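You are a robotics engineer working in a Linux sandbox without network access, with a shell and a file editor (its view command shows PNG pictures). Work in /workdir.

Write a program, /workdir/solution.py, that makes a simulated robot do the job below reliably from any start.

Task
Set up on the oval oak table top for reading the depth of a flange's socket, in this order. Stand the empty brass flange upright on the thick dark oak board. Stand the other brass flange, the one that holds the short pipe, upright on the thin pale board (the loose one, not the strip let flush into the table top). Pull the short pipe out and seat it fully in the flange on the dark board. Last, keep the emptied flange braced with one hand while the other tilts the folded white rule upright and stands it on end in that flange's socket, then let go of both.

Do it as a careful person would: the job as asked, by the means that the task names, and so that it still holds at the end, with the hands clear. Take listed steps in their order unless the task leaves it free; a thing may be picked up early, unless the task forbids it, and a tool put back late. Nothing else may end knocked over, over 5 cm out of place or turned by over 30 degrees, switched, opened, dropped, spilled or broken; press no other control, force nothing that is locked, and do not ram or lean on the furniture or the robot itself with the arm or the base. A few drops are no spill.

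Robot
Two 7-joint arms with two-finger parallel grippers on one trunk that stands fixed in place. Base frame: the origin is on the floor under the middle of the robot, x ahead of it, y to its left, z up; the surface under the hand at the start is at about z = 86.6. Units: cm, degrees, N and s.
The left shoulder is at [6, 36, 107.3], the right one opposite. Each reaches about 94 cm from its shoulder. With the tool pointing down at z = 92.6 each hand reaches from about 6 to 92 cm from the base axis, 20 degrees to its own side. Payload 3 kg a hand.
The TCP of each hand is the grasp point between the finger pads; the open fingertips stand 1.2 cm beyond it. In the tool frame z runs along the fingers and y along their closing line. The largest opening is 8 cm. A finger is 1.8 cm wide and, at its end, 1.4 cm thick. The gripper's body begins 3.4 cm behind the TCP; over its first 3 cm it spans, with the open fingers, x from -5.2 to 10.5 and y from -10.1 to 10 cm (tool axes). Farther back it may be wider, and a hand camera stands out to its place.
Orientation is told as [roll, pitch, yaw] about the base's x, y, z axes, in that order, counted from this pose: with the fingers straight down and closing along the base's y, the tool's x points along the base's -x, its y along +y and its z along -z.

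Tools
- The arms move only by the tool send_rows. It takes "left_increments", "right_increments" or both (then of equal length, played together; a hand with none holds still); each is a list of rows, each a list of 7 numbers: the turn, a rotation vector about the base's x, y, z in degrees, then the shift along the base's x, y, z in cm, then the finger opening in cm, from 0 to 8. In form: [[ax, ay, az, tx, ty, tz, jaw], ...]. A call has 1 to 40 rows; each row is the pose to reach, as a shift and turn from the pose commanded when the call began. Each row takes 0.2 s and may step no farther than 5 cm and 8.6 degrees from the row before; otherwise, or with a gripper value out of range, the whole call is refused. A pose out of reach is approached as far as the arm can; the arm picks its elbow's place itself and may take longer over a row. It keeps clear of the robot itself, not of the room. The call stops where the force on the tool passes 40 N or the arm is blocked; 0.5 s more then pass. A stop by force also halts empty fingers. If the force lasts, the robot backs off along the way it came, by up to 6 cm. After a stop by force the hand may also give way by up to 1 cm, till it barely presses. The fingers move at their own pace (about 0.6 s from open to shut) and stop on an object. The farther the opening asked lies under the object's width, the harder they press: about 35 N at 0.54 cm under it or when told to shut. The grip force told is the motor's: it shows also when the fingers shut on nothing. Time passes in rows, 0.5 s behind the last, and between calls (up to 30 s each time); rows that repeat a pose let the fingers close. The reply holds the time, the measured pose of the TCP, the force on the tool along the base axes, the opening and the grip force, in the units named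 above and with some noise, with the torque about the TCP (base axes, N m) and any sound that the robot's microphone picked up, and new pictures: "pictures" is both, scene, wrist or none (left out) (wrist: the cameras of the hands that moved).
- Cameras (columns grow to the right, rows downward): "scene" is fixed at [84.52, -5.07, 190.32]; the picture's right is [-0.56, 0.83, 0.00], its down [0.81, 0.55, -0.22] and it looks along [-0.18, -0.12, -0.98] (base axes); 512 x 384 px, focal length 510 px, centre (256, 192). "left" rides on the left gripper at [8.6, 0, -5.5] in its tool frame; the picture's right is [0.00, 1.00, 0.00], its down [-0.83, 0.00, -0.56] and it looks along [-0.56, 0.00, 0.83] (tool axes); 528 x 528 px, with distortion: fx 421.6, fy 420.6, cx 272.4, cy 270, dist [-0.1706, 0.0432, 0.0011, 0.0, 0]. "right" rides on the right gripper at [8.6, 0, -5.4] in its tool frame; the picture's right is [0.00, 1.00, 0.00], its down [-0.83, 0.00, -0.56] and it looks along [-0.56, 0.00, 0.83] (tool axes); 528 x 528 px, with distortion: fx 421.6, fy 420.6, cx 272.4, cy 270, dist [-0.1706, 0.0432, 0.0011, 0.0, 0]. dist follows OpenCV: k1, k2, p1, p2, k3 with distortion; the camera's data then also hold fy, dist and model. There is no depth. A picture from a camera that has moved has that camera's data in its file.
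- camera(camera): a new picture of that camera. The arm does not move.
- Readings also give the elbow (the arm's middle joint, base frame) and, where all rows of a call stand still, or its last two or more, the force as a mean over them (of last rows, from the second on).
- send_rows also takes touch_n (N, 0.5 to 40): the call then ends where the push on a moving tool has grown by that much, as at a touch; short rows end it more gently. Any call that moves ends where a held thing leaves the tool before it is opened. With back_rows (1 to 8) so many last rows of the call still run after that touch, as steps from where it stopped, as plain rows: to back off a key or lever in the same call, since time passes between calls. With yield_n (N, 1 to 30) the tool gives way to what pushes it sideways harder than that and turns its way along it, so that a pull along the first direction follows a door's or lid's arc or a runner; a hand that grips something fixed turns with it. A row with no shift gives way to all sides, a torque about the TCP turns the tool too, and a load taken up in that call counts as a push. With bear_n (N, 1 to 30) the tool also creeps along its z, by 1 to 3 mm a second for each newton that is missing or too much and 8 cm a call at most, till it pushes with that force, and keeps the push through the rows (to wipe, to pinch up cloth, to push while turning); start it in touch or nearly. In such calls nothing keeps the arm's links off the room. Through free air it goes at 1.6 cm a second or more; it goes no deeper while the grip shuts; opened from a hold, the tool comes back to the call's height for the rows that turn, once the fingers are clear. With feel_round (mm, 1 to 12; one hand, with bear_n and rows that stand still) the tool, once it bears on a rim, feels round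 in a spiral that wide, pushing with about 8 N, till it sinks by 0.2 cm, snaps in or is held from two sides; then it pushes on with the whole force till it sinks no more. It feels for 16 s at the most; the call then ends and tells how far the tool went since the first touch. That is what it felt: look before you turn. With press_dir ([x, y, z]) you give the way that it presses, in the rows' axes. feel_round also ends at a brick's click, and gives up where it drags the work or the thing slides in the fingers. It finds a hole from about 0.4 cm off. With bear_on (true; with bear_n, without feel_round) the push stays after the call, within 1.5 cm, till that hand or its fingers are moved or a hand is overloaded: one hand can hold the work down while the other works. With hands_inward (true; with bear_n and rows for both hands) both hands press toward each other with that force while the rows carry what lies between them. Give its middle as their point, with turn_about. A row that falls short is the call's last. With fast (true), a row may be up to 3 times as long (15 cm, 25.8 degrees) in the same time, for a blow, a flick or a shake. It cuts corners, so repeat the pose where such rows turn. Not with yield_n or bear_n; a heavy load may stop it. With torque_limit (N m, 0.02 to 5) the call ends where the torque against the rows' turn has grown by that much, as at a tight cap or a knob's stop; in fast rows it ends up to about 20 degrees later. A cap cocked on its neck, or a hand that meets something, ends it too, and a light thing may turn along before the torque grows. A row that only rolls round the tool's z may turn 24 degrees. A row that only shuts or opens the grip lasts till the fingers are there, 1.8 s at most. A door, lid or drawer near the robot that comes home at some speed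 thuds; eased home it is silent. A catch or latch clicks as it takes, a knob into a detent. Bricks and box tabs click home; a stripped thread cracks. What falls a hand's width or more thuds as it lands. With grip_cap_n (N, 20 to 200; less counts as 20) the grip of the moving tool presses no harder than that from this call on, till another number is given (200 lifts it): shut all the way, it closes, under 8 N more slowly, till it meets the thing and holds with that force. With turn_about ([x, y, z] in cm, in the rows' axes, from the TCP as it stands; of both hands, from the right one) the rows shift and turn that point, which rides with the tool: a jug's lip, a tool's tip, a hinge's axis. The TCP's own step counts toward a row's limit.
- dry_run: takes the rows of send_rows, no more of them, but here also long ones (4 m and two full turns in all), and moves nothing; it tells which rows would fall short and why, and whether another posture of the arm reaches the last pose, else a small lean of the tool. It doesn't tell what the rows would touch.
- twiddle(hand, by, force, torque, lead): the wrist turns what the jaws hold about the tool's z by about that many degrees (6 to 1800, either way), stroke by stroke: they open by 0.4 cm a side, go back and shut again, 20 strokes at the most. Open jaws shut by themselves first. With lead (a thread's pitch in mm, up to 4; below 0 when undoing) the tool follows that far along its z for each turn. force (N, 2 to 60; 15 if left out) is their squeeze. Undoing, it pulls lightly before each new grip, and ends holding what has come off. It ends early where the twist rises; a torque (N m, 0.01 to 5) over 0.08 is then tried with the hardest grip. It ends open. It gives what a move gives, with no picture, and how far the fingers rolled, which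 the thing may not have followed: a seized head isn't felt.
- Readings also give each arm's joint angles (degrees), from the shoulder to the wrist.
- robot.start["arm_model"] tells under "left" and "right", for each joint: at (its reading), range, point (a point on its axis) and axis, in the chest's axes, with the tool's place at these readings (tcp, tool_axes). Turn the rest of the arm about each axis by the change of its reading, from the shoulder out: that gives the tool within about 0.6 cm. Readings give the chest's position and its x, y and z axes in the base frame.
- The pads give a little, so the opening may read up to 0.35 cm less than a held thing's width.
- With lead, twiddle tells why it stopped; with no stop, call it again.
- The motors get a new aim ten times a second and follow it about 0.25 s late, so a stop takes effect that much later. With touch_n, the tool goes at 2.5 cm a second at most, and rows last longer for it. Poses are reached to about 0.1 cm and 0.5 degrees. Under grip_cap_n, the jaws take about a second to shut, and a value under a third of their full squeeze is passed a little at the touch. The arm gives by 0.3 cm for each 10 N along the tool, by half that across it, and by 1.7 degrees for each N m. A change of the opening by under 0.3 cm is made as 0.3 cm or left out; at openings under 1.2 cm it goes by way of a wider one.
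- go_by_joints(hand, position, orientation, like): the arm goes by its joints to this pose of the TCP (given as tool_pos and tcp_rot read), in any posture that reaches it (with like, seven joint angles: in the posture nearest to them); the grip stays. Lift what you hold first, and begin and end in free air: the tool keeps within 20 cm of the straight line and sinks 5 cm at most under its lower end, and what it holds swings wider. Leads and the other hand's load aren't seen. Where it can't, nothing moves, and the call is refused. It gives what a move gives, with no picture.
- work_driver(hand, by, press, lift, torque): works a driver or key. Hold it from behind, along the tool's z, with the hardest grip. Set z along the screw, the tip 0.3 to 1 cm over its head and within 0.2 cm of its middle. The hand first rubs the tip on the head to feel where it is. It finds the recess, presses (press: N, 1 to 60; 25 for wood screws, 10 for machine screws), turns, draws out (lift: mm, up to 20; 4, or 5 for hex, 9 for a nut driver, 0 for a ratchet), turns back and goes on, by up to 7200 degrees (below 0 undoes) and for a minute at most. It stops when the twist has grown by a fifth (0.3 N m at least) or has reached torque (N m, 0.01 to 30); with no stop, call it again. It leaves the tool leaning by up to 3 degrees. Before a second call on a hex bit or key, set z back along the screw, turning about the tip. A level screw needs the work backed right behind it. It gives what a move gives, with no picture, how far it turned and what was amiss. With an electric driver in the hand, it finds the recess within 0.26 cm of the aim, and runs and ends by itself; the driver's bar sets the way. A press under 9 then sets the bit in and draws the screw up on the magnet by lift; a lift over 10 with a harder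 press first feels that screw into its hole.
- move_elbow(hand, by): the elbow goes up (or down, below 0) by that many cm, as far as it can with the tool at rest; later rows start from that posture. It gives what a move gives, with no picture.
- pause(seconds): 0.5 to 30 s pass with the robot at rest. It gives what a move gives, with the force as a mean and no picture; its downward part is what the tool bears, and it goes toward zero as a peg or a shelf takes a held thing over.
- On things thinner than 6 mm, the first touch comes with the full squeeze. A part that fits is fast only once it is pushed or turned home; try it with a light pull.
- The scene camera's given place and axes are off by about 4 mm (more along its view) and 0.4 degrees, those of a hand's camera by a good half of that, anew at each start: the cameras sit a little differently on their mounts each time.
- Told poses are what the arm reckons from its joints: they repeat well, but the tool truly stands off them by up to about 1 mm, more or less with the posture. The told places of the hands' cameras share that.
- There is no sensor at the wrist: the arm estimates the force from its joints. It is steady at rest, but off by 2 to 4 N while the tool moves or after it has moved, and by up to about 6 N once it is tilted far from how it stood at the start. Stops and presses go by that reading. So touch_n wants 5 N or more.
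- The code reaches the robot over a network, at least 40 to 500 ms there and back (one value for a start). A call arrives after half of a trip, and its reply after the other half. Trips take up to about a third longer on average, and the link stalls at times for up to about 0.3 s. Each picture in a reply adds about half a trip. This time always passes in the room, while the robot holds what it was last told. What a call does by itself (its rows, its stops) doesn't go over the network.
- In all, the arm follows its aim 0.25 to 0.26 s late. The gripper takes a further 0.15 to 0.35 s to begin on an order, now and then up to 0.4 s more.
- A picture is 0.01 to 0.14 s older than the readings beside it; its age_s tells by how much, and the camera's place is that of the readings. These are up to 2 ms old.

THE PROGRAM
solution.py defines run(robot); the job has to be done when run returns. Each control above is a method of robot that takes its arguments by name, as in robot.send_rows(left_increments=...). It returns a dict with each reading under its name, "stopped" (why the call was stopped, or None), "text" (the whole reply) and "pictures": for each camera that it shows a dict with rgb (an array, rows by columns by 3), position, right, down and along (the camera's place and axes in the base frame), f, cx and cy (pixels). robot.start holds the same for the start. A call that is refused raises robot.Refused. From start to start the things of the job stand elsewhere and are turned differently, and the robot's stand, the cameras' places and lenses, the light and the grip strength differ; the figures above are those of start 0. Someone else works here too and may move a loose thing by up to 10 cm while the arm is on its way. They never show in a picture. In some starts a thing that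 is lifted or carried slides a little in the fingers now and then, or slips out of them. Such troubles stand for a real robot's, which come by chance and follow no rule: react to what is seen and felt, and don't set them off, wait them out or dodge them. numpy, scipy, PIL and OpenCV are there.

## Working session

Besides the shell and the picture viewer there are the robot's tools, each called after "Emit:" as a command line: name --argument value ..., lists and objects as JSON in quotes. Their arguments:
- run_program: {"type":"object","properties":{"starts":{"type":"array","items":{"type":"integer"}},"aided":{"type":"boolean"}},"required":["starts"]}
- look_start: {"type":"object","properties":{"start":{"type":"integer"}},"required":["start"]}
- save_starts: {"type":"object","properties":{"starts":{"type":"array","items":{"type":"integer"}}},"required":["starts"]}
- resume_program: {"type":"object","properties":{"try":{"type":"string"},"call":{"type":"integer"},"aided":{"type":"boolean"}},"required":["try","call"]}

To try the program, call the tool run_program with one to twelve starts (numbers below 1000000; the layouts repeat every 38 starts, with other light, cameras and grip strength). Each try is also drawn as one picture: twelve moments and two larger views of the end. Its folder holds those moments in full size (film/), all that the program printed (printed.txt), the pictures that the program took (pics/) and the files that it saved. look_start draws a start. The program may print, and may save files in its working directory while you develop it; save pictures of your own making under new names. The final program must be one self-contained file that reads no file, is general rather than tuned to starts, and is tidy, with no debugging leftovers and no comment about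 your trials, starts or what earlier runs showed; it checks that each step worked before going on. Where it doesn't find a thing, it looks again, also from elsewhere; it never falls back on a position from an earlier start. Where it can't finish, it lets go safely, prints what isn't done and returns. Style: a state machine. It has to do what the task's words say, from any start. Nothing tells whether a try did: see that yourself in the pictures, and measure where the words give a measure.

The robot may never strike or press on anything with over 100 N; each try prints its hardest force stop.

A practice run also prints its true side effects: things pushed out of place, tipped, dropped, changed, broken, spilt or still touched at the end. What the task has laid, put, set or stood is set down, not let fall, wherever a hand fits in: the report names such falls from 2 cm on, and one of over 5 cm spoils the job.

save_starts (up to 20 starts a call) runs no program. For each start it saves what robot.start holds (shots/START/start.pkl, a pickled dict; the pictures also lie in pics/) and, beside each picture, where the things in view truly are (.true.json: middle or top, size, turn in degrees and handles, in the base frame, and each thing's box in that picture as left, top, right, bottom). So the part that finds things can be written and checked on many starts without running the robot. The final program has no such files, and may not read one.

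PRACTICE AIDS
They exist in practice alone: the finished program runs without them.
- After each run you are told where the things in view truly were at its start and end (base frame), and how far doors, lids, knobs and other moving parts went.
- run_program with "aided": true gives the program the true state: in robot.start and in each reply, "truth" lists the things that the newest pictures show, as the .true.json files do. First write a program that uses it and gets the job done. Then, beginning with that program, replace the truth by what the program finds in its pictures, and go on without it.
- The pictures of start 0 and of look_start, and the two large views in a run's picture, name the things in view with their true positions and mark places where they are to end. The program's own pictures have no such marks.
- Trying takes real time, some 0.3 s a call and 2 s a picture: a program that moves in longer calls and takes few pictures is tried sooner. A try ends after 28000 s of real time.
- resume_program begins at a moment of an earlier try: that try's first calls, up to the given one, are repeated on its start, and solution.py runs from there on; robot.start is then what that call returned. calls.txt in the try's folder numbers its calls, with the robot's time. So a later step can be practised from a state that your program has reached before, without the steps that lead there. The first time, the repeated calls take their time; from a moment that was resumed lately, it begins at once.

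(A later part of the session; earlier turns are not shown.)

```bash
cd /workdir; cat dev/p4b_eyes.py
```

```text
# ---------------------------------------------------------------- fitting poses to pictures

CAMERAS = ("scene", "left", "right")
SLOTS = {name: slice(6 * i, 6 * i + 6) for i, name in enumerate([*HALF, *CAMERAS])}

# Standard deviations of poses: three shifts, then three turns.
MOUNTING = {"scene": (0.4, 0.4, 0.6, 0.4, 0.4, 0.4), "left": (0.3, 0.3, 0.4, 0.3, 0.3, 0.3),
            "right": (0.3, 0.3, 0.4, 0.3, 0.3, 0.3)}
REMOUNTING = (0.12, 0.12, 0.2, 0.1, 0.1, 0.1)
ARM_ERROR = (0.08, 0.08, 0.08, 0.08, 0.08, 0.08)
CREEP = (0.025, 0.025, 0.01, 0.02, 0.02, 0.1)
RESTING = (0.8, 0.8, 0.08, 0.15, 0.15, 5.0)
LOOSE = (0.8, 0.8, 0.8, 5.0, 5.0, 5.0)
IN_SOCKET = {PIPE: (0.15, 0.15, 0.05, 1.2, 1.2, 1.0), RULE: (0.5, 0.5, 0.15, 4.0, 4.0, 12.0)}
PINCHED = (0.08, 1.0, 0.08, 1.0, 0.7, 1.0)
STILL_IN_FINGERS = (0.04, 0.02, 0.04, 0.2, 0.4, 0.2)
SLID_IN_FINGERS = (0.3, 0.03, 0.3, 0.4, 2.0, 0.4)


@dataclass
class Belief:
    """Poses of the things and mounting errors of the cameras, with their joint covariance."""
    things: dict
    mounts: dict
    covariance: np.ndarray

    @classmethod
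    def fresh(cls, things):
        """With things at rest at about these poses, and the cameras at about their told places."""
        spread = np.concatenate([RESTING] * len(HALF) + [MOUNTING[camera] for camera in CAMERAS])
        return cls(things, dict.fromkeys(CAMERAS, np.eye(4)), np.diag(spread ** 2))

    def changed(self, change, covariance):
        small = {name: pose(rotation(change[slot][3:]), change[slot][:3]) for name, slot in SLOTS.items()}
        things = {name: pose(axes(small[name]) @ axes(T), place(T) + place(small[name]))
                  for name, T in self.things.items()}
        return Belief(things, {name: T @ small[name] for name, T in self.mounts.items()}, covariance)

    def blurred(self, name, spread):
        """With one thing or camera less sure by this much."""
        covariance = self.covariance.copy()
        covariance[SLOTS[name], SLOTS[name]] += np.diag(np.square(spread))
        return Belief(self.things, self.mounts, covariance)

    def loosened(self, names, spread, frame):
        """With things less sure by joint shifts along and turns about a frame."""
        modes = np.zeros((len(self.covariance), 6))
        for name in names:
            lever = np.radians(np.cross(axes(frame).T, place(self.things[name]) - place(frame)).T)
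            modes[SLOTS[name]] = np.block([[axes(frame), lever], [np.zeros((3, 3)), axes(frame)]]) * spread
        return Belief(self.things, self.mounts, self.covariance + modes @ modes.T)

    def assuming(self, name, T, spread, pivot):
        """With a thing put at this pose, whatever was known of it."""
        covariance = self.covariance.copy()
        covariance[SLOTS[name]], covariance[:, SLOTS[name]] = 0, 0
        belief = Belief({**self.things, name: T}, self.mounts, covariance)
        return belief.blurred(name, CREEP).loosened([name], spread, pose(p=pivot))

    def carrying(self, poses):
        """With things moved to these poses, and what is known of them turned along."""
        turned = np.eye(len(self.covariance))
        for name, T in poses.items():
            turned[SLOTS[name], SLOTS[name]] = np.kron(np.eye(2), axes(T) @ axes(self.things[name]).T)
        return Belief({**self.things, **poses}, self.mounts, turned @ self.covariance @ turned.T)

    def pinching(self, names, tool):
        """With the first of these things pushed to the middle between the fingers, and the rest along."""
        covariance = self.loosened(names, PINCHED, tool).covariance
        across = np.zeros(len(covariance))
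        across[SLOTS[names[0]]][:3] = tool[:3, 1]
        gain = covariance @ across / (across @ covariance @ across + 0.05 ** 2)
        miss = (place(tool) - place(self.things[names[0]])) @ tool[:3, 1]
        return self.changed(gain * miss, covariance - np.outer(gain, across @ covariance))

    def remounted(self, camera, shift):
        """With a camera shifted along its own axes, and its mounting in doubt again."""
        mounts = {**self.mounts, camera: self.mounts[camera] @ pose(p=shift)}
        return Belief(self.things, mounts, self.covariance).blurred(camera, REMOUNTING)

    @property
    def possible(self):
        """The flanges look alike, so a fit may put both at the same place."""
        places = [place(self.things[name]) for name in FLANGES if name in self.things]
        return len(places) < 2 or length(places[0] - places[1]) > 2 * HUB_RADIUS

    def without(self, *names):
        things = {name: T for name, T in self.things.items() if name not in names}
        return Belief(things, self.mounts, self.covariance)

    def swapping(self, one, other):
        names = {one: other, other: one}
        order = np.r_[tuple(SLOTS[names.get(name, name)] for name in SLOTS)]
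        things = {names.get(name, name): T for name, T in self.things.items()}
        return Belief(things, self.mounts, self.covariance[np.ix_(order, order)])


@dataclass
class Fit:
    """A belief, and for each stretch of outline in view its thing and whether it lies on an edge."""
    belief: Belief
    names: tuple = ()
    matches: tuple = ()

    def of(self, name):
        matches = [match for owner, match in zip(self.names, self.matches) if owner == name]
        return Fit(self.belief, (name,) * len(matches), tuple(matches))

    def surplus(self, share):
        return sum(self.matches) - share * len(self.matches)

    @property
    def merit(self):
        """Evidence for the poses if above zero, against them if below."""
        return self.surplus(0.45)

    @property
    def sure(self):
        return self.surplus(0.56) > 1.5

    @property
    def beyond_doubt(self):
        return self.surplus(0.76) > 2.5


def edge_peaks(offsets, strengths):
    """Where each profile has edges, how strong and clear they are, and how wide its steps are."""
    before, at, after = strengths[:, :-2], strengths[:, 1:-1], strengths[:, 2:]
    step = offsets[:, 1:2] - offsets[:, :1]
    between = np.clip((after - before) / np.maximum(2 * (2 * at - before - after), 1e-6), -1, 1)
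    at = at * ((at >= before) & (at > after))
    clear = at ** 2 / (at ** 2 + 0.03 ** 2 + (2 * np.quantile(strengths, 0.3, 1, keepdims=True)) ** 2)
    return offsets[:, 1:-1] + between * step, at, clear, step


def measure_outline(name, belief, view, coarseness):
    """The edges in a picture near a thing's outline, and how that outline moves with the belief."""
    T = belief.things[name]
    view.pose = view.told @ belief.mounts[view.camera]
    profiles = view.edge_profiles(name, T, belief.things.items(), coarseness, 6)
    if profiles is None:
        return None
    points, across, offsets, strengths = profiles
    J = np.zeros((len(points), len(belief.covariance)))
    J[:, SLOTS[name]] = np.c_[across, np.radians(np.cross(points - place(T), across))]
    J[:, SLOTS[view.camera]] = -np.c_[across @ axes(view.pose),
                                      np.radians(np.cross(points - view.eye, across)) @ axes(view.pose)]
    return np.full(len(J), name), J, *edge_peaks(offsets, strengths)


def fit_outlines(names, belief, views):
    """Pull the outlines of things onto the edges in the pictures, from coarse to fine."""
    information = np.linalg.inv(belief.covariance)
    change, fit = np.zeros(len(information)), Fit(belief)
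    for coarseness in (0.2, 0.13, 0.08, 0.05, 0.035):
        parts = [measure_outline(name, fit.belief, view, coarseness) for name in names for view in views]
        if not any(parts):
            continue
        owners, J, misses, strength, clear, step = (np.concatenate(part) for part in zip(*filter(None, parts)))
        targets = misses + (J @ change)[:, None]
        plausible = 2.5 * np.sqrt(dot(J @ belief.covariance, J))[:, None] + 1.5 * step
        trust, rows = clear / (1 + (targets / plausible) ** 4), np.arange(len(J))
        for width in (4, 2.5, 1.5, 1.5):
            weights = trust / (1 + (misses / (width * step)) ** 2) ** 2
            peak = np.argmax(weights * np.sqrt(strength), 1)
            weight = (weights / (2 * (step ** 2 + 0.05 ** 2)))[rows, peak]
            covariance = np.linalg.inv(information + J.T * weight @ J)
            change = covariance @ (J.T * weight @ targets[rows, peak])
            misses = targets - (J @ change)[:, None]
        matches = ((np.abs(misses) < 1.2 * step + 0.03) & (clear > 0.3)).any(1)
        fit = Fit(belief.changed(change, covariance), tuple(owners), tuple(matches))
    for view in views if PIPE in names else ():
        dark = view.pipe_mouth(fit.belief.things[PIPE], fit.belief.things.items())
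        fit = Fit(fit.belief, fit.names + (PIPE,) * len(dark), fit.matches + tuple(dark))
    return fit


def best_fit(names, options, views, best=None):
    """The best fit from several beliefs, each with a handicap, and its rank."""
    for belief, handicap in options:
        fit = fit_outlines(names, belief, views)
        if best is None or (fit.merit - handicap > best[1] and fit.belief.possible):
            best = fit, fit.merit - handicap
    return best


# ---------------------------------------------------------------- searching for a thing

# Lightness, warmth and greenness of each thing against the table top: from, to.
BRASS = (-1.3, 0.12, 0.07), (0.3, 1.6, 0.6)
TINTS = {SPARE: BRASS, HOLDER: BRASS, PIPE: BRASS,
         DARK: ((-0.9, 0.12, -0.04), (-0.18, 0.6, 0.1)),
         PALE: ((-0.3, -0.06, -0.02), (0.12, 0.12, 0.06)),
         RULE: ((-0.55, -0.35, -0.06), (0.25, -0.04, 0.05))}
CLIPPING = np.array([0.08, 0.2, 0.03])      # by so much an overexposed table top may read too low
RULE_COLOUR_SPREAD = (0.4, 0.09, 0.1)

WITHIN_REACH = grid(np.arange(44, 114, 0.8), np.arange(-62, 22, 0.8))
TABLE_PATCH = grid(np.arange(64, 100, 2.0), np.arange(-44, 10, 2.0), (TABLE_Z,))


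def attitudes(name, fallen):
    """The way in which a thing usually rests, or the other ways in which a fall may leave it."""
    if name in BOARDS:
        table = [] if fallen else grid(np.arange(0, 180, 5), (0,), (0,))
    elif name == RULE:
        table = grid(np.arange(0, 180, 3), (90,), (90 * fallen,))
        if fallen:
            table = [*table, *grid(np.arange(0, 360, 5), (68, 76, 84), (0, 90))]
    elif not fallen:
        table = [(0, 0, 0), *(grid(np.arange(0, 180, 6), (90,), (0,)) if name == PIPE else [])]
    else:
        tilts = (58, 70, 81) if name == PIPE else (8, 18, 28, 40, 115)
        table = grid(np.arange(0, 360, 12), tilts, (0,))
    return [turn(Z, heading) @ turn(Y, tilt) @ turn(Z, roll) for heading, tilt, roll in table]


def resting_poses(name, R, places, things):
    """Poses of a thing in one attitude over many places, let down onto the table or a board."""
    points = SKIN[name] @ R.T
    heights = np.full(len(places), TABLE_Z - points[:, 2].min())
    for board in BOARDS:
        if board in things and name not in BOARDS:
            T = things[board]
            near = length(places - place(T)[:2]) < length(HALF[board]) + length(HALF[name])
            local = (places[near, None] + points[:, :2] - place(T)[:2]) @ T[:2, :2]
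            over = (np.abs(local) < HALF[board][:2] - 0.8).all(-1)
            tops = np.where(over, T[2, 3] + HALF[board][2] - points[:, 2], 0).max(-1)
            heights[near] = np.maximum(heights[near], tops)
    return pose(R, np.c_[places, heights])


def settled(name, T, things):
    """The pose in which a thing comes to rest from about this pose, and its spread."""
    for flange in FLANGES if name in IN_SOCKET else ():
        if flange in things and in_socket(name, T, things[flange]):
            return shifted(T, (seat(name, flange, things[flange])[2, 3] - T[2, 3]) * Z), IN_SOCKET[name]
    faces = np.array([Z, -Z, X, -X, Y, -Y] if name not in STACKS else [Z, -Z]) @ axes(T).T
    top = faces[np.argmax(faces[:, 2])]
    goal = unit(top * [1, 1, 0]) if name == PIPE and top[2] < 0.7 else Z
    return resting_poses(name, turn_between(top, goal) @ axes(T), place(T)[None, :2], things)[0], RESTING


class Search:
    """Scores very many poses of one thing by its colour and by the edges round it."""

    def __init__(self, name, belief, views):
        self.name, self.things, self.maps = name, belief.things, []
        for view in views:
            view.pose = view.told @ belief.mounts[view.camera]
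            free = view.cover([thing for thing in self.things.items() if thing[0] not in BOARDS])
            pixels, shown = self.visible(view, free, TABLE_PATCH)
            if shown.sum() < 60:
                continue
            table = view.sample(pixels[shown], 1.5)
            table = np.median(table[table[:, 0] >= np.median(table[:, 0])], 0)
            slack = CLIPPING * min(1, 2.5 * view.clipped[tuple(pixels[shown].T[::-1])].mean())
            blur = 0.3 / np.median(view.pixel_size(TABLE_PATCH[shown]))
            colours = cv2.GaussianBlur(view.colours, (0, 0), blur) - table
            tinted = [((colours > low) & (colours < high + slack)).all(-1)
                      for low, high in (TINTS[name], TINTS[PALE])]
            self.maps.append((view, free, colours, tinted))

    @staticmethod
    def visible(view, free, points):
        pixels, inside = view.project(points)
        pixels = np.rint(pixels).astype(int)
        cells = pixels // COARSE
        return pixels, inside & (free[cells[..., 1], cells[..., 0]] > length(points - view.eye))

    def share_of_tint(self, points, table=False):
        """How many of each set of points show the thing's colour, or that of the table top."""
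        right, count = 0, 0
        for view, free, _, tinted in self.maps:
            pixels, shown = self.visible(view, free, points)
            right = right + (shown & tinted[table][pixels[..., 1], pixels[..., 0]]).sum(-1)
            count = count + shown.sum(-1)
        return right / (count + 0.5)

    def edge_score(self, points, across):
        total, count = 0, 0
        for view, free, colours, _ in self.maps:
            pixels, shown = self.visible(view, free, np.stack([points - 0.45 * across, points + 0.45 * across]))
            one, other = colours[pixels[..., 1], pixels[..., 0]]
            full = 0.06 if self.name == PALE else 0.2
            total = total + (shown.all(0) * np.minimum(length(one - other) / full, 1)).sum(-1)
            count = count + shown.all(0).sum(-1)
        return total / (count + 0.4 * points.shape[-2])

    def best(self, places, fallen, count):
        """The most promising poses that differ from each other."""
        if not self.maps:
            return []
        feet = np.c_[places, np.full(len(places), TABLE_Z)][:, None]
        around = np.concatenate([ring(5, 0, 8), ring(12, 0, 14)])
        places = places[(self.share_of_tint(feet + grid((-1, 0, 1), (-1, 0, 1), (1, 3, 5))) > 0.1)
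                        & (self.share_of_tint(feet + around, table=True) > 0.15)]
        probes = 0.6 * SKIN[self.name][::max(1, len(SKIN[self.name]) // 7)]
        poses, scores = [np.zeros((0, 4, 4))], [np.zeros(0)]
        for R in attitudes(self.name, fallen):
            T = resting_poses(self.name, R, places, self.things)
            tint = self.share_of_tint(apply(T, probes))
            T, tint = T[tint > 0.45], tint[tint > 0.45]
            points, across, facing = OUTLINES[self.name].seen_from(100 * Z, pose(R), 0.2)
            points, across = points[facing.all(1)].mean(1), across[facing.all(1)].mean(1)
            score = np.minimum(tint, 0.8) * self.edge_score(place(T)[:, None] + points, across)
            top = np.argsort(-score)[:200]
            poses.append(T[top])
            scores.append(score[top])
        poses, scores, chosen = np.concatenate(poses), np.concatenate(scores), []
        ends = apply(poses, HALF[self.name] * ([X, -X] if self.name in BOARDS else [Z, -Z]))
        while len(chosen) < count and scores.max(initial=0) > 0:
            i = np.argmax(scores)
            chosen.append(poses[i])
            apart = np.minimum(length(ends - ends[i]).max(1), length(ends - ends[i, ::-1]).max(1))
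            scores[apart < (3.0 if self.name in BOARDS else 1.3)] = 0
        return chosen


# ---------------------------------------------------------------- keeping track of the things

class Eyes:
    """Keeps the belief up to date with new pictures, and searches for what is not where it was."""

    def __init__(self):
        self.belief = Belief.fresh({})
        self.views = []
        self.handled = set()      # things that have been in a hand, and so may have fallen
        self.unsettled = set()    # things that have left the hand and not been seen since

    def took_hold(self, names, tool):
        self.belief = self.belief.pinching(names, tool)

    def left_hand(self, poses):
        """Take note that things have been put down, or have fallen, at about these poses."""
        self.belief.things.update(poses)
        self.handled.update(poses)
        self.unsettled.update(poses)

    def look(self, views, hand, tool, held, everywhere=False):
        """Take in new pictures; `held` are the expected poses of what the hand carries.

        Poses are kept as this hand's arm reckons them, so its errors count as a shift of the room.
        """
        self.views = views
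        if not self.belief.things:
            self.align_cameras()
        standing = [name for name in self.belief.things if name not in held]
        self.belief = self.belief.carrying(held).loosened(standing, ARM_ERROR, tool)
        for name in standing:
            self.belief = self.belief.blurred(name, CREEP)
        for view in views:
            share = 0.1 if view.camera == hand else 1.0
            self.belief = self.belief.blurred(view.camera, share * np.array(ARM_ERROR))
        fit = self.refine([name for name in standing if name not in self.unsettled], hand)
        if held:
            self.find_in_fingers(held, tool)
        for name in (SPARE, HOLDER, DARK, PIPE, PALE, RULE):
            if name not in held and self.in_doubt(name, fit):
                self.find_again(name, fit.of(name), everywhere)
        things = self.belief.things
        if everywhere and RULE in things and abs(things[RULE][2, 2]) < 0.1:
            self.place_rule()
        if not self.handled and {SPARE, PIPE} <= set(things) and in_socket(PIPE, things[PIPE], things[SPARE]):
            self.belief = self.belief.swapping(SPARE, HOLDER)

    def align_cameras(self):
        """Find the things that stand out, and by them the scene camera's error, which one fit may miss."""
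        shifts = grid((0, -1.2, 1.2), (0, -1.2, 1.2), (0,))
        for name in (SPARE, HOLDER, DARK):
            self.find_again(name, Fit(self.belief), everywhere=True)
            fresh = Belief.fresh(self.belief.things)
            options = [(fresh.remounted("scene", shift), 1.5 * length(shift)) for shift in shifts]
            self.belief = best_fit(list(fresh.things), options, self.views)[0].belief

    def refine(self, names, hand):
        """Fit the known things together, allowing for the hand's camera to sit otherwise than thought."""
        options = [(self.belief, 0)] + [(self.belief.remounted(hand, z * Z), 3) for z in (-0.25, 0.25)]
        fit, _ = best_fit(names, options, self.views)
        self.belief = fit.belief
        return fit

    def in_doubt(self, name, fit):
        """Whether a thing is missing, or enough of it is in view and does not fit well."""
        things = self.belief.things
        if name not in things or name in self.unsettled:
            return True
        if name in BOARDS and any(fit.of(flange).sure and stands_on(flange, things[flange], name, things[name])
                                  for flange in FLANGES):
            return False
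        return not fit.of(name).sure and len(fit.of(name).matches) >= 10

    def socket_guesses(self, name):
        for flange in [flange for flange in FLANGES if flange in self.belief.things]:
            floor = self.belief.things[flange] @ pose(p=(FLANGE_HEIGHT / 2 - SOCKET_DEPTH) * Z)
            if name == PIPE:
                yield floor @ pose(p=HALF[name] * Z), IN_SOCKET[name], 0
            elif name == RULE and name in self.handled:
                for heading, x, y in grid(range(0, 180, 30), (-12, 0, 12), (-8, 0, 8)):
                    lean = pose(turn(Z, heading) @ rotation([x, y, 0]))
                    yield floor @ lean @ pose(p=HALF[name] * Z), IN_SOCKET[name], 2

    def wedged_guesses(self):
        """Poses of the pipe if it has got stuck on its way into a socket."""
        for flange in [flange for flange in FLANGES if flange in self.belief.things]:
            for tilt, depth in ((0, 0.0), (0, 2.0), (0, 4.0), (7, 2.5), (14, 1.3), (22, 0.8), (32, 0.5)):
                for heading in range(0, 360, 30) if tilt else (0,):
                    foot = pose(turn(Z, heading) @ turn(Y, tilt), (FLANGE_HEIGHT / 2 - depth) * Z)
                    yield self.belief.things[flange] @ foot @ pose(p=HALF[PIPE] * Z), LOOSE, 5

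    def guesses(self, name, last, wide, everywhere):
        """Poses to try, with their spread and a handicap, in rounds from likely to unlikely."""
        areas, others = [WITHIN_REACH] * everywhere, self.belief.without(name)
        if last is not None:
            areas.insert(0, WITHIN_REACH[length(WITHIN_REACH - place(last)[:2]) < 14])
            yield [(*settled(name, last, others.things), 0), *[(last, LOOSE, 6)] * (name in self.handled)]
        yield self.socket_guesses(name)
        if name == PIPE and name in self.handled:
            yield self.wedged_guesses()
        for area in areas if wide else ():
            search = Search(name, others, self.views)
            doubt = 2 if everywhere or name in self.handled else 5
            yield [(T, RESTING, doubt) for T in search.best(area, False, 8)]
            if name in self.handled:
                yield [(T, LOOSE, 6) for T in search.best(area, True, 10)]

    def weigh(self, name, guesses, best):
        options = []
        for T, spread, handicap in guesses:
            pivot = foot_of(name, T) if spread is IN_SOCKET.get(name) else place(T)
            options.append((self.belief.assuming(name, T, spread, pivot), handicap))
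        return best_fit([name], options, self.views, best)

    def find_again(self, name, support, everywhere):
        """Weigh other poses of a thing against the support for its last one; forget it if none fits."""
        kept = Fit(self.belief, support.names, support.matches)
        best = kept, kept.merit + 2 * bool(kept.matches)
        for guesses in self.guesses(name, self.belief.things.get(name), kept.merit <= 0, everywhere):
            best = self.weigh(name, guesses, best)
            if best[0].beyond_doubt:
                break
        if best[0].sure:
            self.belief = best[0].belief
            self.unsettled.discard(name)
        elif kept.merit < -4:
            self.belief = self.belief.without(name)

    def find_in_fingers(self, held, tool):
        """Allow for a held thing to have slid or swung in the fingers."""
        motions = [(pose(p=-slide * Z), 4 + slide) for slide in (0, 0.6, 1.2, 1.8, 2.4, 3.0)]
        motions += [(tool @ pose(turn(Y, swing)) @ inverse(tool), 5) for swing in (-5, 5)]
        if RULE in held:
            motions += [(pose(p=slide * held[RULE][:3, 2]), 7) for slide in (-6, -4, -2, 2, 4, 6)]
            motions += [(tool @ pose(turn(Y, swing)) @ inverse(tool), 6) for swing in (-18, -11, 11, 18)]
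        options = [(self.belief.loosened(held, STILL_IN_FINGERS, tool), 0)]
        for motion, handicap in motions:
            moved = self.belief.carrying({name: motion @ self.belief.things[name] for name in held})
            options.append((moved.loosened(held, SLID_IN_FINGERS, tool), handicap))
        fit, _ = best_fit(list(held), options, self.views)
        self.belief = fit.belief if fit.merit > 1 else options[0][0]

    def rule_slide(self):
        """How far the lying rule is off along its length, told by where its colour begins and ends."""
        T, half = self.belief.things[RULE], HALF[RULE][2]
        along, slides = np.arange(-24, 24.1, 0.5), np.arange(-12, 12.1, 0.5)
        others, alike = self.belief.without(RULE, *BOARDS).things.items(), np.zeros(len(along))
        for view in self.views:
            colours, shown = view.spots(apply(T, along[:, None] * Z), others, -0.2,
                                        blur=0.3 / view.pixel_size(place(T)))
            own = colours[shown & (np.abs(along) < half)]
            if len(own) > 14:
                unlike = length((colours - np.median(own, 0)) / RULE_COLOUR_SPREAD)
                alike += shown * np.clip(2 - 2 * unlike, -1, 1)
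        scores = (np.abs(along - slides[:, None]) < half) @ alike - 0.5 * np.abs(slides) - 4 * (slides != 0)
        return slides[np.argmax(scores)]

    def place_rule(self):
        """Try places close to the lying rule's, since its long edges and its marks fit in several."""
        T = self.belief.things[RULE] @ pose(p=self.rule_slide() * Z)
        offsets = grid((0, -1.2, 1.2), (0, -0.45, 0.45)) @ [T[:3, 2], np.cross(Z, T[:3, 2])]
        fit, _ = self.weigh(RULE, [(shifted(T, offset), RESTING, length(offset)) for offset in offsets], None)
        if fit.sure:
            self.belief = fit.belief

    def zero_end(self):
        """The direction of the end at which the lying rule's scale begins, told by its dark band of marks."""
        T, lighter = self.belief.things[RULE], 0.0
        up = np.sign(T[2, 0])
        spots = grid((HALF[RULE][0] * up,), (0.62 * up,), np.linspace(-9, 9, 12))
        points = apply(T, np.stack([spots, spots * [1, -1, 1]]))
        for view in self.views:
            (one, other), shown = view.spots(points, self.belief.things.items(), 0.3)
            lighter += (one - other)[shown.all(0), 0].sum()
        return -np.sign(lighter) * T[:3, 2]
```

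```bash
cd /workdir; cat dev/p5_body.py; cat dev/tail_dev.py
```

```text
# ---------------------------------------------------------------- moving the arms

SIDES = ("left", "right")


def other_side(side):
    return SIDES[1 - SIDES.index(side)]


class Body:
    """The robot's latest readings, and its moves in terms of poses."""

    def __init__(self, robot):
        self.robot = robot
        self.reading = robot.start
        self.arms = {side: Arm(side, robot.start) for side in SIDES}
        self.jaw = dict.fromkeys(SIDES, 8.0)

    def tool(self, side):
        return from_told(self.reading[f"{side}_tool_pos"], self.reading[f"{side}_tcp_rot"])

    def posture(self, side):
        return np.array(self.reading[f"{side}_joint angles"], float)

    def width(self, side):
        return self.reading[f"{side}_width"]

    def balls(self, side):
        return self.arms[side].balls(self.posture(side), self.width(side))

    def holds(self, side, width=None):
        """Whether the fingers press on something, of this width if one is given."""
        fits = self.width(side) > 0.5 if width is None else abs(self.width(side) - width) < 0.45
        return fits and self.reading[f"{side}_grasp_force"] > 8

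    def call(self, control, **arguments):
        """Use a control of the robot; returns why it stopped early, if it did."""
        try:
            self.reading = getattr(self.robot, control)(**arguments)
        except self.robot.Refused as refusal:
            raise Trouble(f"{control} was refused: {refusal}") from refusal
        return self.reading["stopped"]

    def follow(self, side, keys, step=3.0, angle_step=7.0, **options):
        """Move the tool straight through key poses; returns why it stopped early, if it did."""
        keys = [self.tool(side)] + list(keys)
        path = np.concatenate([leg(a, b, step, angle_step, eased=True) for a, b in zip(keys, keys[1:])])
        while len(path):
            spin, shift = difference(self.tool(side), path[:40])
            count = min([len(spin), *np.flatnonzero(length(spin) > 150)])
            rows = np.c_[spin, shift, np.full(len(spin), self.jaw[side])][:count]
            stopped = self.call("send_rows", **{f"{side}_increments": rows.tolist()}, **options)
            if stopped:
                return stopped
            path = path[count:]
        return None

    def go(self, side, keys, **options):
        """Like follow, for moves that have to arrive."""
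        stopped = self.follow(side, keys, **options)
        if stopped:
            raise Trouble(f"the {side} hand {stopped}")
        spin, shift = difference(self.tool(side), keys[-1])
        if length(shift) > 0.8 or length(spin) > 3:
            raise Trouble(f"the {side} hand fell short by {length(shift):.1f} cm")

    def stand_still(self, sides, rows, **options):
        increments = {f"{side}_increments": [[0.0] * 6 + [self.jaw[side]]] * rows for side in sides}
        return self.call("send_rows", **increments, **options)

    def set_jaw(self, side, jaw):
        self.jaw[side] = jaw
        self.stand_still([side], 2)

    def swing(self, side, goal):
        """Go to a posture by the joints, in pieces that stay close to the straight joint path."""
        start = self.posture(side)
        span = np.abs(goal - start) / [35, 35, 50, 45, 80, 60, 130]
        pieces = math.ceil(span.max() - 0.02)
        for k in range(1, pieces + 1):
            q = start + (goal - start) * k / pieces
            position, orientation = to_told(self.arms[side].chain(q)[0])
            stopped = self.call("go_by_joints", hand=side, position=position,
                                orientation=orientation, like=q.tolist())
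            if stopped:
                raise Trouble(f"the {side} arm {stopped}")

    def views(self, sides):
        """New pictures from the scene camera and from these hands."""
        self.stand_still(sides, 1, pictures="both")
        balls = [np.concatenate(part) for part in zip(*map(self.balls, SIDES))]
        return [View(camera, picture, balls) for camera, picture in self.reading["pictures"].items()]


# ---- development harness
import pickle, time, resource
NAMES={SPARE:'spare flange',HOLDER:'pipe flange',PIPE:'short pipe',DARK:'dark oak sample',PALE:'thin test board',RULE:'folding rule'}
INJECT=@INJECT@
OPTIONS=dict(@OPTIONS@)
def run(robot):
    job=Job(robot); body=job.body; f=open('trace.txt','w'); log=[]; S={'state':None,'T':{},'prev':{},'t':time.process_time()}
    def P(*a): print(*a,file=f); f.flush()
    for st in 'survey choose draw_near brace approach grasp lift reroute carry set_down put_back release recover finish'.split():
        def wrap(st=st,old=getattr(job,st)):
            S['state']=st; P('==',st,job.name,job.hand,'cpu %.0f'%time.process_time())
            try: return old()
            except Trouble as e: P('!! TROUBLE',e); raise
        setattr(job,st,wrap)
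    oldcall=body.call
    rng=np.random.default_rng(int(1e4*sum(robot.start['right_joint angles'])%1e6)); INJ={n:rng.uniform(a,b) for n,a,b in INJECT}
    def injecting(control,**a):
        """drop the load once it has come so far sideways"""
        key=job.hand+'_increments'
        if job.load and job.name in INJ and S['state']=='carry' and len(a.get(key,[]))>2:
            rows=np.array(a[key]); far=np.flatnonzero(length(rows[:,3:5])>INJ[job.name])
            if len(far):
                k=far[0]; last=rows[k-1] if k else rows[0]*0; d0,d1=length(last[3:5]),length(rows[k,3:5]); rows[k,:6]=(last+(rows[k]-last)*(INJ.pop(job.name)-d0)/(d1-d0))[:6]
                oldcall(control,**{key:rows[:k+1].tolist()})
                P('!! INJECTED slip',job.name,'foot z %.1f'%apply(job.load_poses()[job.name],SKIN[job.name])[:,2].min(),place(job.load_poses()[job.name]).round(1),'after %.1f'%length(rows[k,3:5]))
                oldcall(control,**{key:[[0]*6+[min(8,body.width(job.hand)+0.6)]]*2}); oldcall(control,**{key:[[0]*7]*2})
                return 'injected slip'
        return oldcall(control,**a)
    def call(control,**a):
        st=injecting(control,**a); r=body.reading; h=a.get('hand') or (job.hand if job.hand+'_increments' in a or control=='pause' else other_side(job.hand))
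        S['T']={t['name']:t for t in r.get('truth',[])}
        P('  t%.1f'%r['time'],control,h,len(a.get(h+'_increments',[])),{k:v for k,v in a.items() if k in('touch_n','feel_round','bear_n')} or '',r[h+'_tool_pos'],'F',r[h+'_wrist_force'],'w',r[h+'_width'],r[h+'_grasp_force'],st[:150] if st else '',r.get('sound',''))
        if 'feel_round' in a: P('       ',r['text'][-400:].replace('\n',' '))
        for n,tn in NAMES.items():
            if tn in S['T']:
                t=S['T'][tn]; c=np.array(t['centre'],float)
                if n in S['prev'] and (length(c-S['prev'][n][0])>0.15 or t['tilt']!=S['prev'][n][1]):
                    P('       truth',n,t['centre'],t['yaw'],t['tilt'],t['foot_top_z'],'in hand',apply(inverse(body.tool(job.hand)),c[None])[0].round(1))
                S['prev'][n]=(c,t['tilt'])
        return st
    body.call=call
    oldlook=job.eyes.look; oldfit=job.eyes.find_again
    def again(name,*a,**k):
        t=time.process_time(); oldfit(name,*a,**k); P('       again',name,'found' if name in job.world else 'LOST','unsettled' if name in job.eyes.unsettled else '','%.1fs'%(time.process_time()-t))
    job.eyes.find_again=again
    def look(views,hand,tool,held,everywhere=False):
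        e=job.eyes
        rec=dict(pics={c:dict(p,rgb=cv2.imencode('.png',p['rgb'])[1]) for c,p in body.reading['pictures'].items()},balls=views[0].balls,held=held,tool=tool,hand=hand,truth=S['T'],state=S['state'],name=job.name,
                 before=(dict(e.belief.things),dict(e.belief.mounts),e.belief.covariance.copy(),set(e.handled),set(e.unsettled)))
        oldlook(views,hand,tool,held,everywhere); rec['after']=dict(job.world); rec['mounts']=dict(e.belief.mounts); log.append(rec); pickle.dump(rec,open('look%02d.pkl'%(len(log)-1),'wb'))
        s=''; whole=fit_outlines(list(job.world),e.belief,views)
        for n,T in job.world.items():
            fit=whole.of(n); s+=' | %s %d/%d'%({PIPE:'tube',RULE:'rule',HOLDER:'hold'}.get(n,n.split()[0]),sum(fit.matches),len(fit.matches))
            if NAMES[n] in S['T']:
                t=S['T'][NAMES[n]]; d=place(T)-t['centre']-[0,0,0.04]; s+=' e%.2f'%length(d)+(' ***' if length(d)>0.8 else '')
                if n==job.name or n==job.base in FLANGES: s+=' (%.2f %.2f %.2f tilt %.1f/%d)'%(*d,tilt_of(T),t['tilt'])
        P('     look',len(log)-1,[v.camera[0] for v in views],s)
    job.eyes.look=look
    if OPTIONS.get('inland'):
        job.inland=np.linspace(*[(*p,TABLE_Z) for p in OPTIONS['inland']],7); job.eyes.handled.update(OPTIONS.get('handled',[RULE]))
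        oldcall('send_rows',right_increments=[[0]*6+[8]],left_increments=[[0]*6+[8]],pictures='both')
        for t in body.reading['truth']:
            for n,tn in NAMES.items():
                if tn==t['name'] and n not in OPTIONS.get('handled',[RULE]):
                    R=turn(Z,t['yaw']+90.*(n==DARK)) if n in BOARDS else turn(Z,float(t['yaw']))@turn(Y,90.)@turn(Z,90.*(t['tilt']>45)) if n==RULE else np.eye(3)
                    job.world[n]=pose(R,np.array(t['centre'])+[0,0,.04])
    if OPTIONS.get('drag'):
        oldplan=job.plan_step; left=dict(OPTIONS['drag'])
        def plan_step():
            if left.get(job.name,0)>0 and (job.name in FLANGES or abs(tilt_of(job.world[job.name])-90)<25) and (job.name in job.eyes.handled or job.name in FLANGES):
                left[job.name]-=0.5; return None,None,False
            return oldplan()
        job.plan_step=plan_step
    job.run()
    print('cpu %.0f s, %.0f MB, %d looks'%(time.process_time(),resource.getrusage(0).ru_maxrss/1e3,len(log)))
```

```bash
cd /workdir; cat dev/p6_job.py
```

```text
# ---------------------------------------------------------------- the job

TRIES_PER_STEP = 9
TRIES_TO_SEAT = 4
EASY = 9.5            # a plan that costs less than this is good enough
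LAST_LOOK = 4.5       # this far before a grip the hand checks once more that the way in is free
MOVED = 1.2           # a thing that is this far from where it was calls for a new plan

# From where the hands overlook the table: place, heading and tilt of the fingers.
# They wait at the first pair, and use the others to look for what is missing.
LOOKOUTS = [{"left": ((56, 25, 124), -58, 14), "right": ((57, -31, 130), 12, -6)},
            {"left": ((70, 24, 126), -85, 6), "right": ((68, -48, 126), 42, -6)},
            {"left": ((48, 30, 128), -30, 8), "right": ((62, -16, 127), -20, -4)}]


class Job:
    """The state machine. Each state is a method that returns the name of the next state."""

    def __init__(self, robot):
        self.body = Body(robot)
        self.eyes = Eyes()
        self.lookouts = [{side: self.posture_for(side, *spot[side]) for side in SIDES} for spot in LOOKOUTS]
        self.tries = dict.fromkeys(STEPS, 0)
        self.inland = None        # places well inside the table's edge
        self.name = self.base = self.grips = self.plan = self.brace_plan = None
        self.hand = "right"       # the hand that does the step
        self.braced = False       # whether the other hand has taken hold of the flange
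        self.planned = {}         # where things were when the plan was made
        self.load = {}            # what the hand carries: poses in the tool frame
        self.trail = []           # poses that the carried thing has passed
        self.setbacks = 0         # since the thing was picked up

    def run(self):
        state = "survey"
        while state != "end":
            try:
                state = getattr(self, state)()
            except Trouble as trouble:
                print(f"{state}: {trouble}")
                self.setbacks += 1
                state = "report" if self.setbacks > 9 else "recover"

    # ---- seeing

    @property
    def world(self):
        return self.eyes.belief.things

    def look(self, *sides, everywhere=False):
        """Look with the scene camera and these hands, and with a hand that carries something."""
        hand = self.hand if self.load or self.hand in sides else sides[0]
        views, tool = self.body.views({hand, *sides}), self.body.tool(hand)
        if self.load:
            self.check_grip()
        self.eyes.look(views, hand, tool, self.load_poses(), everywhere)
        self.load = {name: inverse(tool) @ self.world[name] for name in self.load}

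    def sees(self, *names):
        return set(names) <= set(self.world) - self.eyes.unsettled

    def changes(self):
        """Things that are lost or no longer where the plan has them."""
        return [name for name, T in self.planned.items() if name not in self.load
                and (name not in self.world or displacement(name, T, self.world[name]) > MOVED)]

    def open_steps(self):
        return [(name, base) for name, base in STEPS
                if not (self.sees(name, base) and stands_on(name, self.world[name], base, self.world[base]))]

    # ---- planning

    def posture_for(self, side, position, heading, tilt):
        arm = self.body.arms[side]
        q, _ = arm.solve(pose(tool_axes(heading, tilt, 0), position)[None])
        return q[np.argmin(arm.strain(q))]

    def room(self, side, *postures):
        """What one arm has to avoid, with the other one where it is or in these postures."""
        other = other_side(side)
        if not postures:
            return Room(self.world.items(), self.body.balls(other))
        centres, radii = self.body.arms[other].balls(np.array(postures), 8.0)
        return Room(self.world.items(), (np.concatenate(centres), np.tile(radii, len(postures))))

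    def riders(self):
        """What stands in the thing of this step and goes along with it."""
        return [name for name in (PIPE, RULE) if self.name in FLANGES and name in self.world
                and in_socket(name, self.world[name], self.world[self.name])]

    def goal(self):
        room = self.room(self.hand).without(self.name, *self.riders())
        return find_seat(room, self.name, self.base, self.world[self.base])

    def routes(self, room, T, lift, goal):
        yaws = np.arange(-270, 271, 30.0) if tilt_of(T) > 45 else np.arange(-75, 76, 15.0)
        rise = HEADROOM + SOCKET_DEPTH * (self.base in FLANGES)
        return find_routes(room, self.name, T, goal, rise, lift, yaws, self.inland.mean(0))

    def plan_carry(self, room):
        """The best way to take the step's thing and bring it to its place, or None."""
        T, arm = self.world[self.name], self.body.arms[self.hand]
        first, rest = room.without(*self.riders()).at_first(), room.without(self.name, *self.riders())
        socketed = self.name not in FLANGES and any(in_socket(self.name, T, self.world[f]) for f in FLANGES)
        plans = []
        for end in [T] if self.name in FLANGES else [end for end in (T, T @ UPSIDE_DOWN) if end[2, 2] > -0.5]:
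            lift = (SOCKET_DEPTH + HEADROOM) * end[:3, 2] if socketed else HEADROOM * Z
            reaches = find_reaches(arm, first, self.name, end, self.grips)
            plan = find_carry(arm, rest, reaches, self.routes(rest, end, lift, self.goal()), self.grips.width)
            if plan:
                plan.cost += 6 * (self.name == RULE and end[:3, 2] @ self.eyes.zero_end() > 0.5)
                plans.append(plan)
        return min(plans, key=lambda plan: plan.cost, default=None)

    def plan_braces(self, *gone):
        """Ways for the other hand to hold the flange, from different sides, the best first."""
        side = other_side(self.hand)
        arm, room = self.body.arms[side], self.room(side, self.lookouts[0][self.hand]).without(*gone)
        reaches = find_reaches(arm, room, self.base, self.world[self.base], brace_grips())
        headings = np.array([unit((reach.thing @ reach.grip)[:3, 2] * [1, 1, 0]) for reach in reaches])
        chosen = []
        for i in np.argsort([reach.cost - 2 * arm.mirror * way[1] for reach, way in zip(reaches, headings)]):
            if all(headings[i] @ headings[k] < 0.9 for k in chosen):
                chosen.append(i)
        return [reaches[i] for i in chosen[:4]]

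    def plan_step(self):
        """The best carry, the brace that goes with it, and whether the rule is fetched before bracing."""
        waiting = self.room(self.hand, self.lookouts[0][other_side(self.hand)])
        if self.name != RULE:
            return self.plan_carry(waiting), None, False
        best, lowest = (None, None, False), np.inf
        for rank, pair in enumerate(itertools.zip_longest(self.plan_braces(), self.plan_braces(RULE))):
            for brace, fetch in zip(pair, (False, True)):
                if brace is None or lowest < EASY + 3 * rank:
                    continue
                room = self.room(self.hand, brace.posture, *[brace.perch] * fetch)
                plan = self.plan_carry(Room(room.things, room.other_arm, fetch and waiting.other_arm))
                if plan and plan.cost + 2 * fetch < lowest:
                    best, lowest = (plan, brace, fetch), plan.cost + 2 * fetch
        return best

    def plan_pull(self):
        """A touch on the step's thing, and a way along which to draw it to a handier place, or None."""
        T, arm = self.world[self.name], self.body.arms[self.hand]
        room = self.room(self.hand, self.lookouts[0][other_side(self.hand)]).without(*self.riders())
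        between_boards = np.linspace(*[place(self.world[name]) for name in BOARDS], len(self.inland))
        ground = np.concatenate(np.linspace(between_boards, self.inland, 6))
        pulls = find_pulls(room.without(self.name), self.name, T, self.body.arms["right"].shoulder, ground)
        reaches = find_reaches(arm, room, self.name, T, self.grips)
        return find_carry(arm, room.without(self.name), reaches, pulls, self.grips.jaw)

    def plan_from_here(self, goal):
        """A new route for what the hand already carries, or None."""
        T, arm = self.load_poses()[self.name], self.body.arms[self.hand]
        rest, posture = self.room(self.hand).without(*self.load), self.body.posture(self.hand)
        reach = Reach(T, inverse(self.load[self.name]), posture, posture, 0.0)
        return find_carry(arm, rest, [reach], self.routes(rest, T, 0.1 * Z, goal), self.grips.width)

    def way_to_table(self):
        """Key poses that stand the load on a free part of the table."""
        gaps = np.min([distance_to(name, T, self.inland) for name, T in self.world.items()], 0)
        for i in np.argsort(-gaps):
            plan = gaps[i] > 4 and self.plan_from_here(self.inland[i] + HALF[self.name][2] * Z)
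            if plan:
                return list(plan.keys[1:])
        raise Trouble(f"no place found for the {self.name}")

    def way_back(self):
        """Key poses that take the load back along the way it came."""
        here = place(self.load_poses()[self.name])
        passed = 2 + np.argmin([length(place(key) - here) for key in self.trail[1:]])
        return self.trail[:passed][::-1]

    # ---- moving

    @property
    def fetching(self):
        return self.name == RULE and not self.braced

    def travel(self, side, goal):
        start = self.body.posture(side)
        if np.abs(goal - start).max() > 8:
            for posture in find_way(self.body.arms[side], self.room(side), start, goal, 8.0):
                self.body.swing(side, posture)

    def come_near(self, side, reach, jaw):
        """Bring the open hand to where it sees the thing along its fingers."""
        self.travel(side, reach.perch)
        self.body.jaw[side] = jaw
        self.body.go(side, [way_out(reach.thing @ reach.grip)[1]])
        self.look(side)

    def reach_in(self, side, name, reach):
        """Bring the fingers to a thing, and make sure that it is still there."""
        def aim():
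            if name in self.changes():
                raise Trouble(f"the {name} is not where it was")
            self.world[name] = likest(name, self.world[name], reach.thing)
            return self.world[name] @ reach.grip

        self.body.go(side, [way_out(aim())[1], aim() @ pose(p=-LAST_LOOK * Z)], step=0.6, touch_n=12)
        self.look(side)
        self.body.go(side, [aim()], step=0.6, touch_n=12)
        self.look(side)
        if length(place(aim()) - place(self.body.tool(side))) > 0.25:
            self.body.go(side, [aim()], step=0.4, touch_n=12)

    def take_hold(self, side, names, reach, width):
        """Close the fingers on the first of these things; the others stand in it."""
        self.reach_in(side, names[0], reach)
        self.body.set_jaw(side, 0.0)
        if not self.body.holds(side, width):
            raise Trouble(f"the {side} fingers closed to {self.body.width(side):.1f} cm")
        self.eyes.took_hold([name for name in names if name in self.world], self.body.tool(side))

    def let_go(self, side, jaw):
        self.body.set_jaw(side, jaw)
        self.body.follow(side, [way_out(self.body.tool(side))[1]], step=1.5)

    def rise(self, side):
        tool = self.body.tool(side)
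        if place(tool)[2] < PERCH_Z - 1:
            self.body.follow(side, [shifted(tool, (PERCH_Z - place(tool)[2]) * Z)])

    def load_poses(self):
        tool = self.body.tool(self.hand)
        return {name: tool @ T for name, T in self.load.items()}

    def check_grip(self):
        if not self.body.holds(self.hand, self.grips.width):
            raise Trouble(f"the {self.name} has slipped")

    def move_load(self, keys, **options):
        self.body.go(self.hand, [key @ inverse(self.load[self.name]) for key in keys], **options)
        self.check_grip()

    def sink(self, depth):
        """Lower the hand till it touches, by this much at most; returns whether it touched."""
        goal = shifted(self.body.tool(self.hand), -depth * Z)
        return bool(self.body.follow(self.hand, [goal], step=0.4, touch_n=7))

    def height_over(self, T):
        return place(self.load_poses()[self.name])[2] - place(T)[2]

    def lower_to(self, T, feel):
        """Lower the load till it stands at T; with `feel`, search for the socket if it meets the rim."""
        touched = self.sink(self.height_over(T) + 2.5)
        self.check_grip()
        if feel and touched and self.height_over(T) > 1.5:
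            self.body.stand_still([self.hand], 2, bear_n=9, feel_round=3, press_dir=[0, 0, -1])
            self.check_grip()
            if self.height_over(T) < SOCKET_DEPTH - 0.6:
                touched = self.sink(max(self.height_over(T), 0) + 2.5)
        return touched

    def drop_load(self):
        self.eyes.left_hand(self.load_poses())
        self.load, self.trail = {}, []

    # ---- states

    def survey(self):
        """Find all things, with the arms out of the way."""
        for lookout in self.lookouts:
            for side in SIDES:
                self.travel(side, lookout[side])
            self.look(*SIDES, everywhere=True)
            if self.sees(*HALF):
                break
        else:
            return "finish"
        if self.inland is None:
            self.inland = np.linspace(*[foot_of(name, self.world[name]) for name in FLANGES], 7)
        return "choose"

    def choose(self):
        """Take the first step that is not done, and plan it for either hand."""
        open_steps = self.open_steps()
        if not open_steps or self.tries[open_steps[0]] >= TRIES_PER_STEP:
            return "finish"
        self.name, self.base = open_steps[0]
        self.tries[open_steps[0]] += 1
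        self.planned, self.setbacks, self.braced = dict(self.world), 0, False
        if self.name == RULE:
            self.grips = rule_grips(flat=abs(self.world[RULE][2, 1]) > 0.7)
        else:
            self.grips = pipe_grips() if self.name == PIPE else flange_grips(bool(self.riders()))
        for self.hand in ("right", "left"):
            self.plan, self.brace_plan, fetch = self.plan_step()
            if self.plan and self.brace_plan and not fetch:
                self.travel(self.hand, self.lookouts[0][self.hand])
                return "brace"
            if self.plan:
                self.travel(other_side(self.hand), self.lookouts[0][other_side(self.hand)])
                return "approach"
        tilt = tilt_of(self.world[self.name])
        if tilt < 3 if self.name in FLANGES else abs(tilt - 90) < 25:
            self.grips = touches(self.name, self.world[self.name])
            for self.hand in ("right", "left"):
                self.plan = self.plan_pull()
                if self.plan:
                    return "draw_near"
        raise Trouble(f"no way found to move the {self.name}")

    def draw_near(self):
        """Press the fingertips on a thing that cannot be taken where it is, and slide it along."""
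        pull = place(self.plan.keys[-1]) - place(self.plan.keys[0])
        self.travel(other_side(self.hand), self.lookouts[0][other_side(self.hand)])
        self.come_near(self.hand, self.plan.reach, self.grips.jaw)
        self.reach_in(self.hand, self.name, self.plan.reach)
        if not self.sink(1.5):
            raise Trouble(f"the fingertips missed the {self.name}")
        self.body.follow(self.hand, [shifted(self.body.tool(self.hand), pull)], step=0.4,
                         bear_n=18 if self.name in FLANGES else 10, press_dir=[0, 0, -1])
        self.eyes.left_hand({name: shifted(self.world[name], pull) for name in (self.name, *self.riders())})
        return "recover"

    def brace(self):
        helper = other_side(self.hand)
        self.come_near(helper, self.brace_plan, 8.0)
        self.take_hold(helper, [self.base], self.brace_plan, 2 * HUB_RADIUS)
        self.braced = True
        return "carry" if self.load else "approach"

    def approach(self):
        self.come_near(self.hand, self.plan.reach, self.grips.jaw)
        if self.changes():
            raise Trouble(f"the {self.changes()[0]} is not where it was")
        return "grasp"

    def grasp(self):
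        self.take_hold(self.hand, [self.name, *self.riders()], self.plan.reach, self.grips.width)
        tool = self.body.tool(self.hand)
        self.load = {name: inverse(tool) @ self.world[name] for name in (self.name, *self.riders())}
        self.trail = [self.world[self.name]]
        return "lift"

    def lift(self):
        keys, grip = self.plan.keys, self.load[self.name]
        self.trail.append(shifted(self.trail[0], place(keys[1]) - place(keys[0])))
        self.move_load(self.trail[-1:], step=1.0)
        self.look(self.hand)
        if self.name in FLANGES and length(place(inverse(self.load[self.name])) - place(inverse(grip))) > 1.4:
            return "put_back"
        return "reroute" if self.changes() else "carry"

    def reroute(self):
        self.setbacks += 1
        self.plan = self.sees(self.base) and not self.fetching and self.plan_from_here(self.goal())
        self.planned = dict(self.world)
        return "carry" if self.plan and self.setbacks < 6 else "put_back"

    def carry(self):
        """Follow the route; the rule goes only as far as it stays flat till its flange is braced."""
        if self.braced and not self.body.holds(other_side(self.hand), 2 * HUB_RADIUS):
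            raise Trouble(f"the {self.base} is no longer braced")
        keys = list(self.plan.keys[2:4] if self.fetching else self.plan.keys[2:-1])
        self.plan.keys = self.plan.keys[len(keys):]
        self.trail += keys
        self.move_load(keys, step=2.0, angle_step=5.0)
        self.look(*SIDES)
        return "reroute" if self.changes() else "brace" if self.fetching else "set_down"

    def set_down(self):
        """Line the load up over its place, and lower it by touch."""
        socket = self.base in FLANGES
        for attempt in range(TRIES_TO_SEAT):
            for clearance in (SOCKET_DEPTH + 1.0, SOCKET_DEPTH + 0.6) if socket else (HEADROOM,):
                goal = pose(upright(self.load_poses()[self.name]), self.goal())
                self.move_load([shifted(goal, clearance * Z)], step=1.0)
                if clearance > SOCKET_DEPTH + 0.8:
                    self.look(*SIDES if self.brace_plan else [self.hand])
                if self.changes():
                    return "reroute"
            touched = self.lower_to(goal, feel=socket and attempt > 0)
            if not touched or abs(self.height_over(goal)) > 0.6:
                self.look(*SIDES)
            if touched and self.height_over(goal) < (3.0 if self.name == RULE else 0.9):
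                return "release"
            rise = max(clearance + 0.5 - self.height_over(goal), 1)
            self.move_load([shifted(self.load_poses()[self.name], rise * Z)], step=1.0)
            self.look(*SIDES)
            if self.changes():
                return "reroute"
        return "put_back"

    def put_back(self):
        """Set the load down, to grasp it anew. The pipe is safer on the table than on a socket's rim."""
        *keys, end = self.way_to_table() if self.name == PIPE else self.way_back()
        self.move_load(keys, step=2.0, angle_step=5.0)
        self.lower_to(end, feel=False)
        return "release"

    def release(self):
        self.drop_load()
        self.let_go(self.hand, self.grips.jaw)
        self.look(self.hand)
        self.rise(self.hand)
        helper = other_side(self.hand)
        if self.brace_plan:
            self.let_go(helper, 8.0)
            self.rise(helper)
        return "choose" if self.sees(*HALF) and self.name in FLANGES else "survey"

    def recover(self):
        """Go on with what is still held well; otherwise free both hands without dropping anything."""
        self.body.call("pause", seconds=1.5)
        if self.load and self.body.holds(self.hand, self.grips.width) and self.setbacks < 8:
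            self.look(*SIDES)
            return "put_back" if self.setbacks > 2 or len(self.trail) < 3 else "reroute"
        for side in (self.hand, other_side(self.hand)):
            if self.body.holds(side):
                if side == self.hand and self.load:
                    self.sink(place(self.body.tool(side))[2] - TABLE_Z - 1.4)
                self.body.set_jaw(side, min(8.0, self.body.width(side) + 1.6))
            if side == self.hand:
                self.drop_load()
            tool = self.body.tool(side)
            if place(tool)[2] < PERCH_Z - 1:
                self.body.follow(side, way_out(shifted(tool, 1.5 * Z))[:2], step=1.0)
                self.rise(side)
            self.body.set_jaw(side, 8.0)
        self.brace_plan = None
        return "survey"

    def finish(self):
        for side in SIDES:
            self.travel(side, self.lookouts[0][side])
        return "report"

    def report(self):
        open_steps = self.open_steps()
        for name, base in open_steps:
            print(f"Not done: the {name} is not seen standing {'in' if base in FLANGES else 'on'} the {base}.")
        if not open_steps:
            print("All four steps are done.")
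        return "end"


def run(robot):
    Job(robot).run()
```

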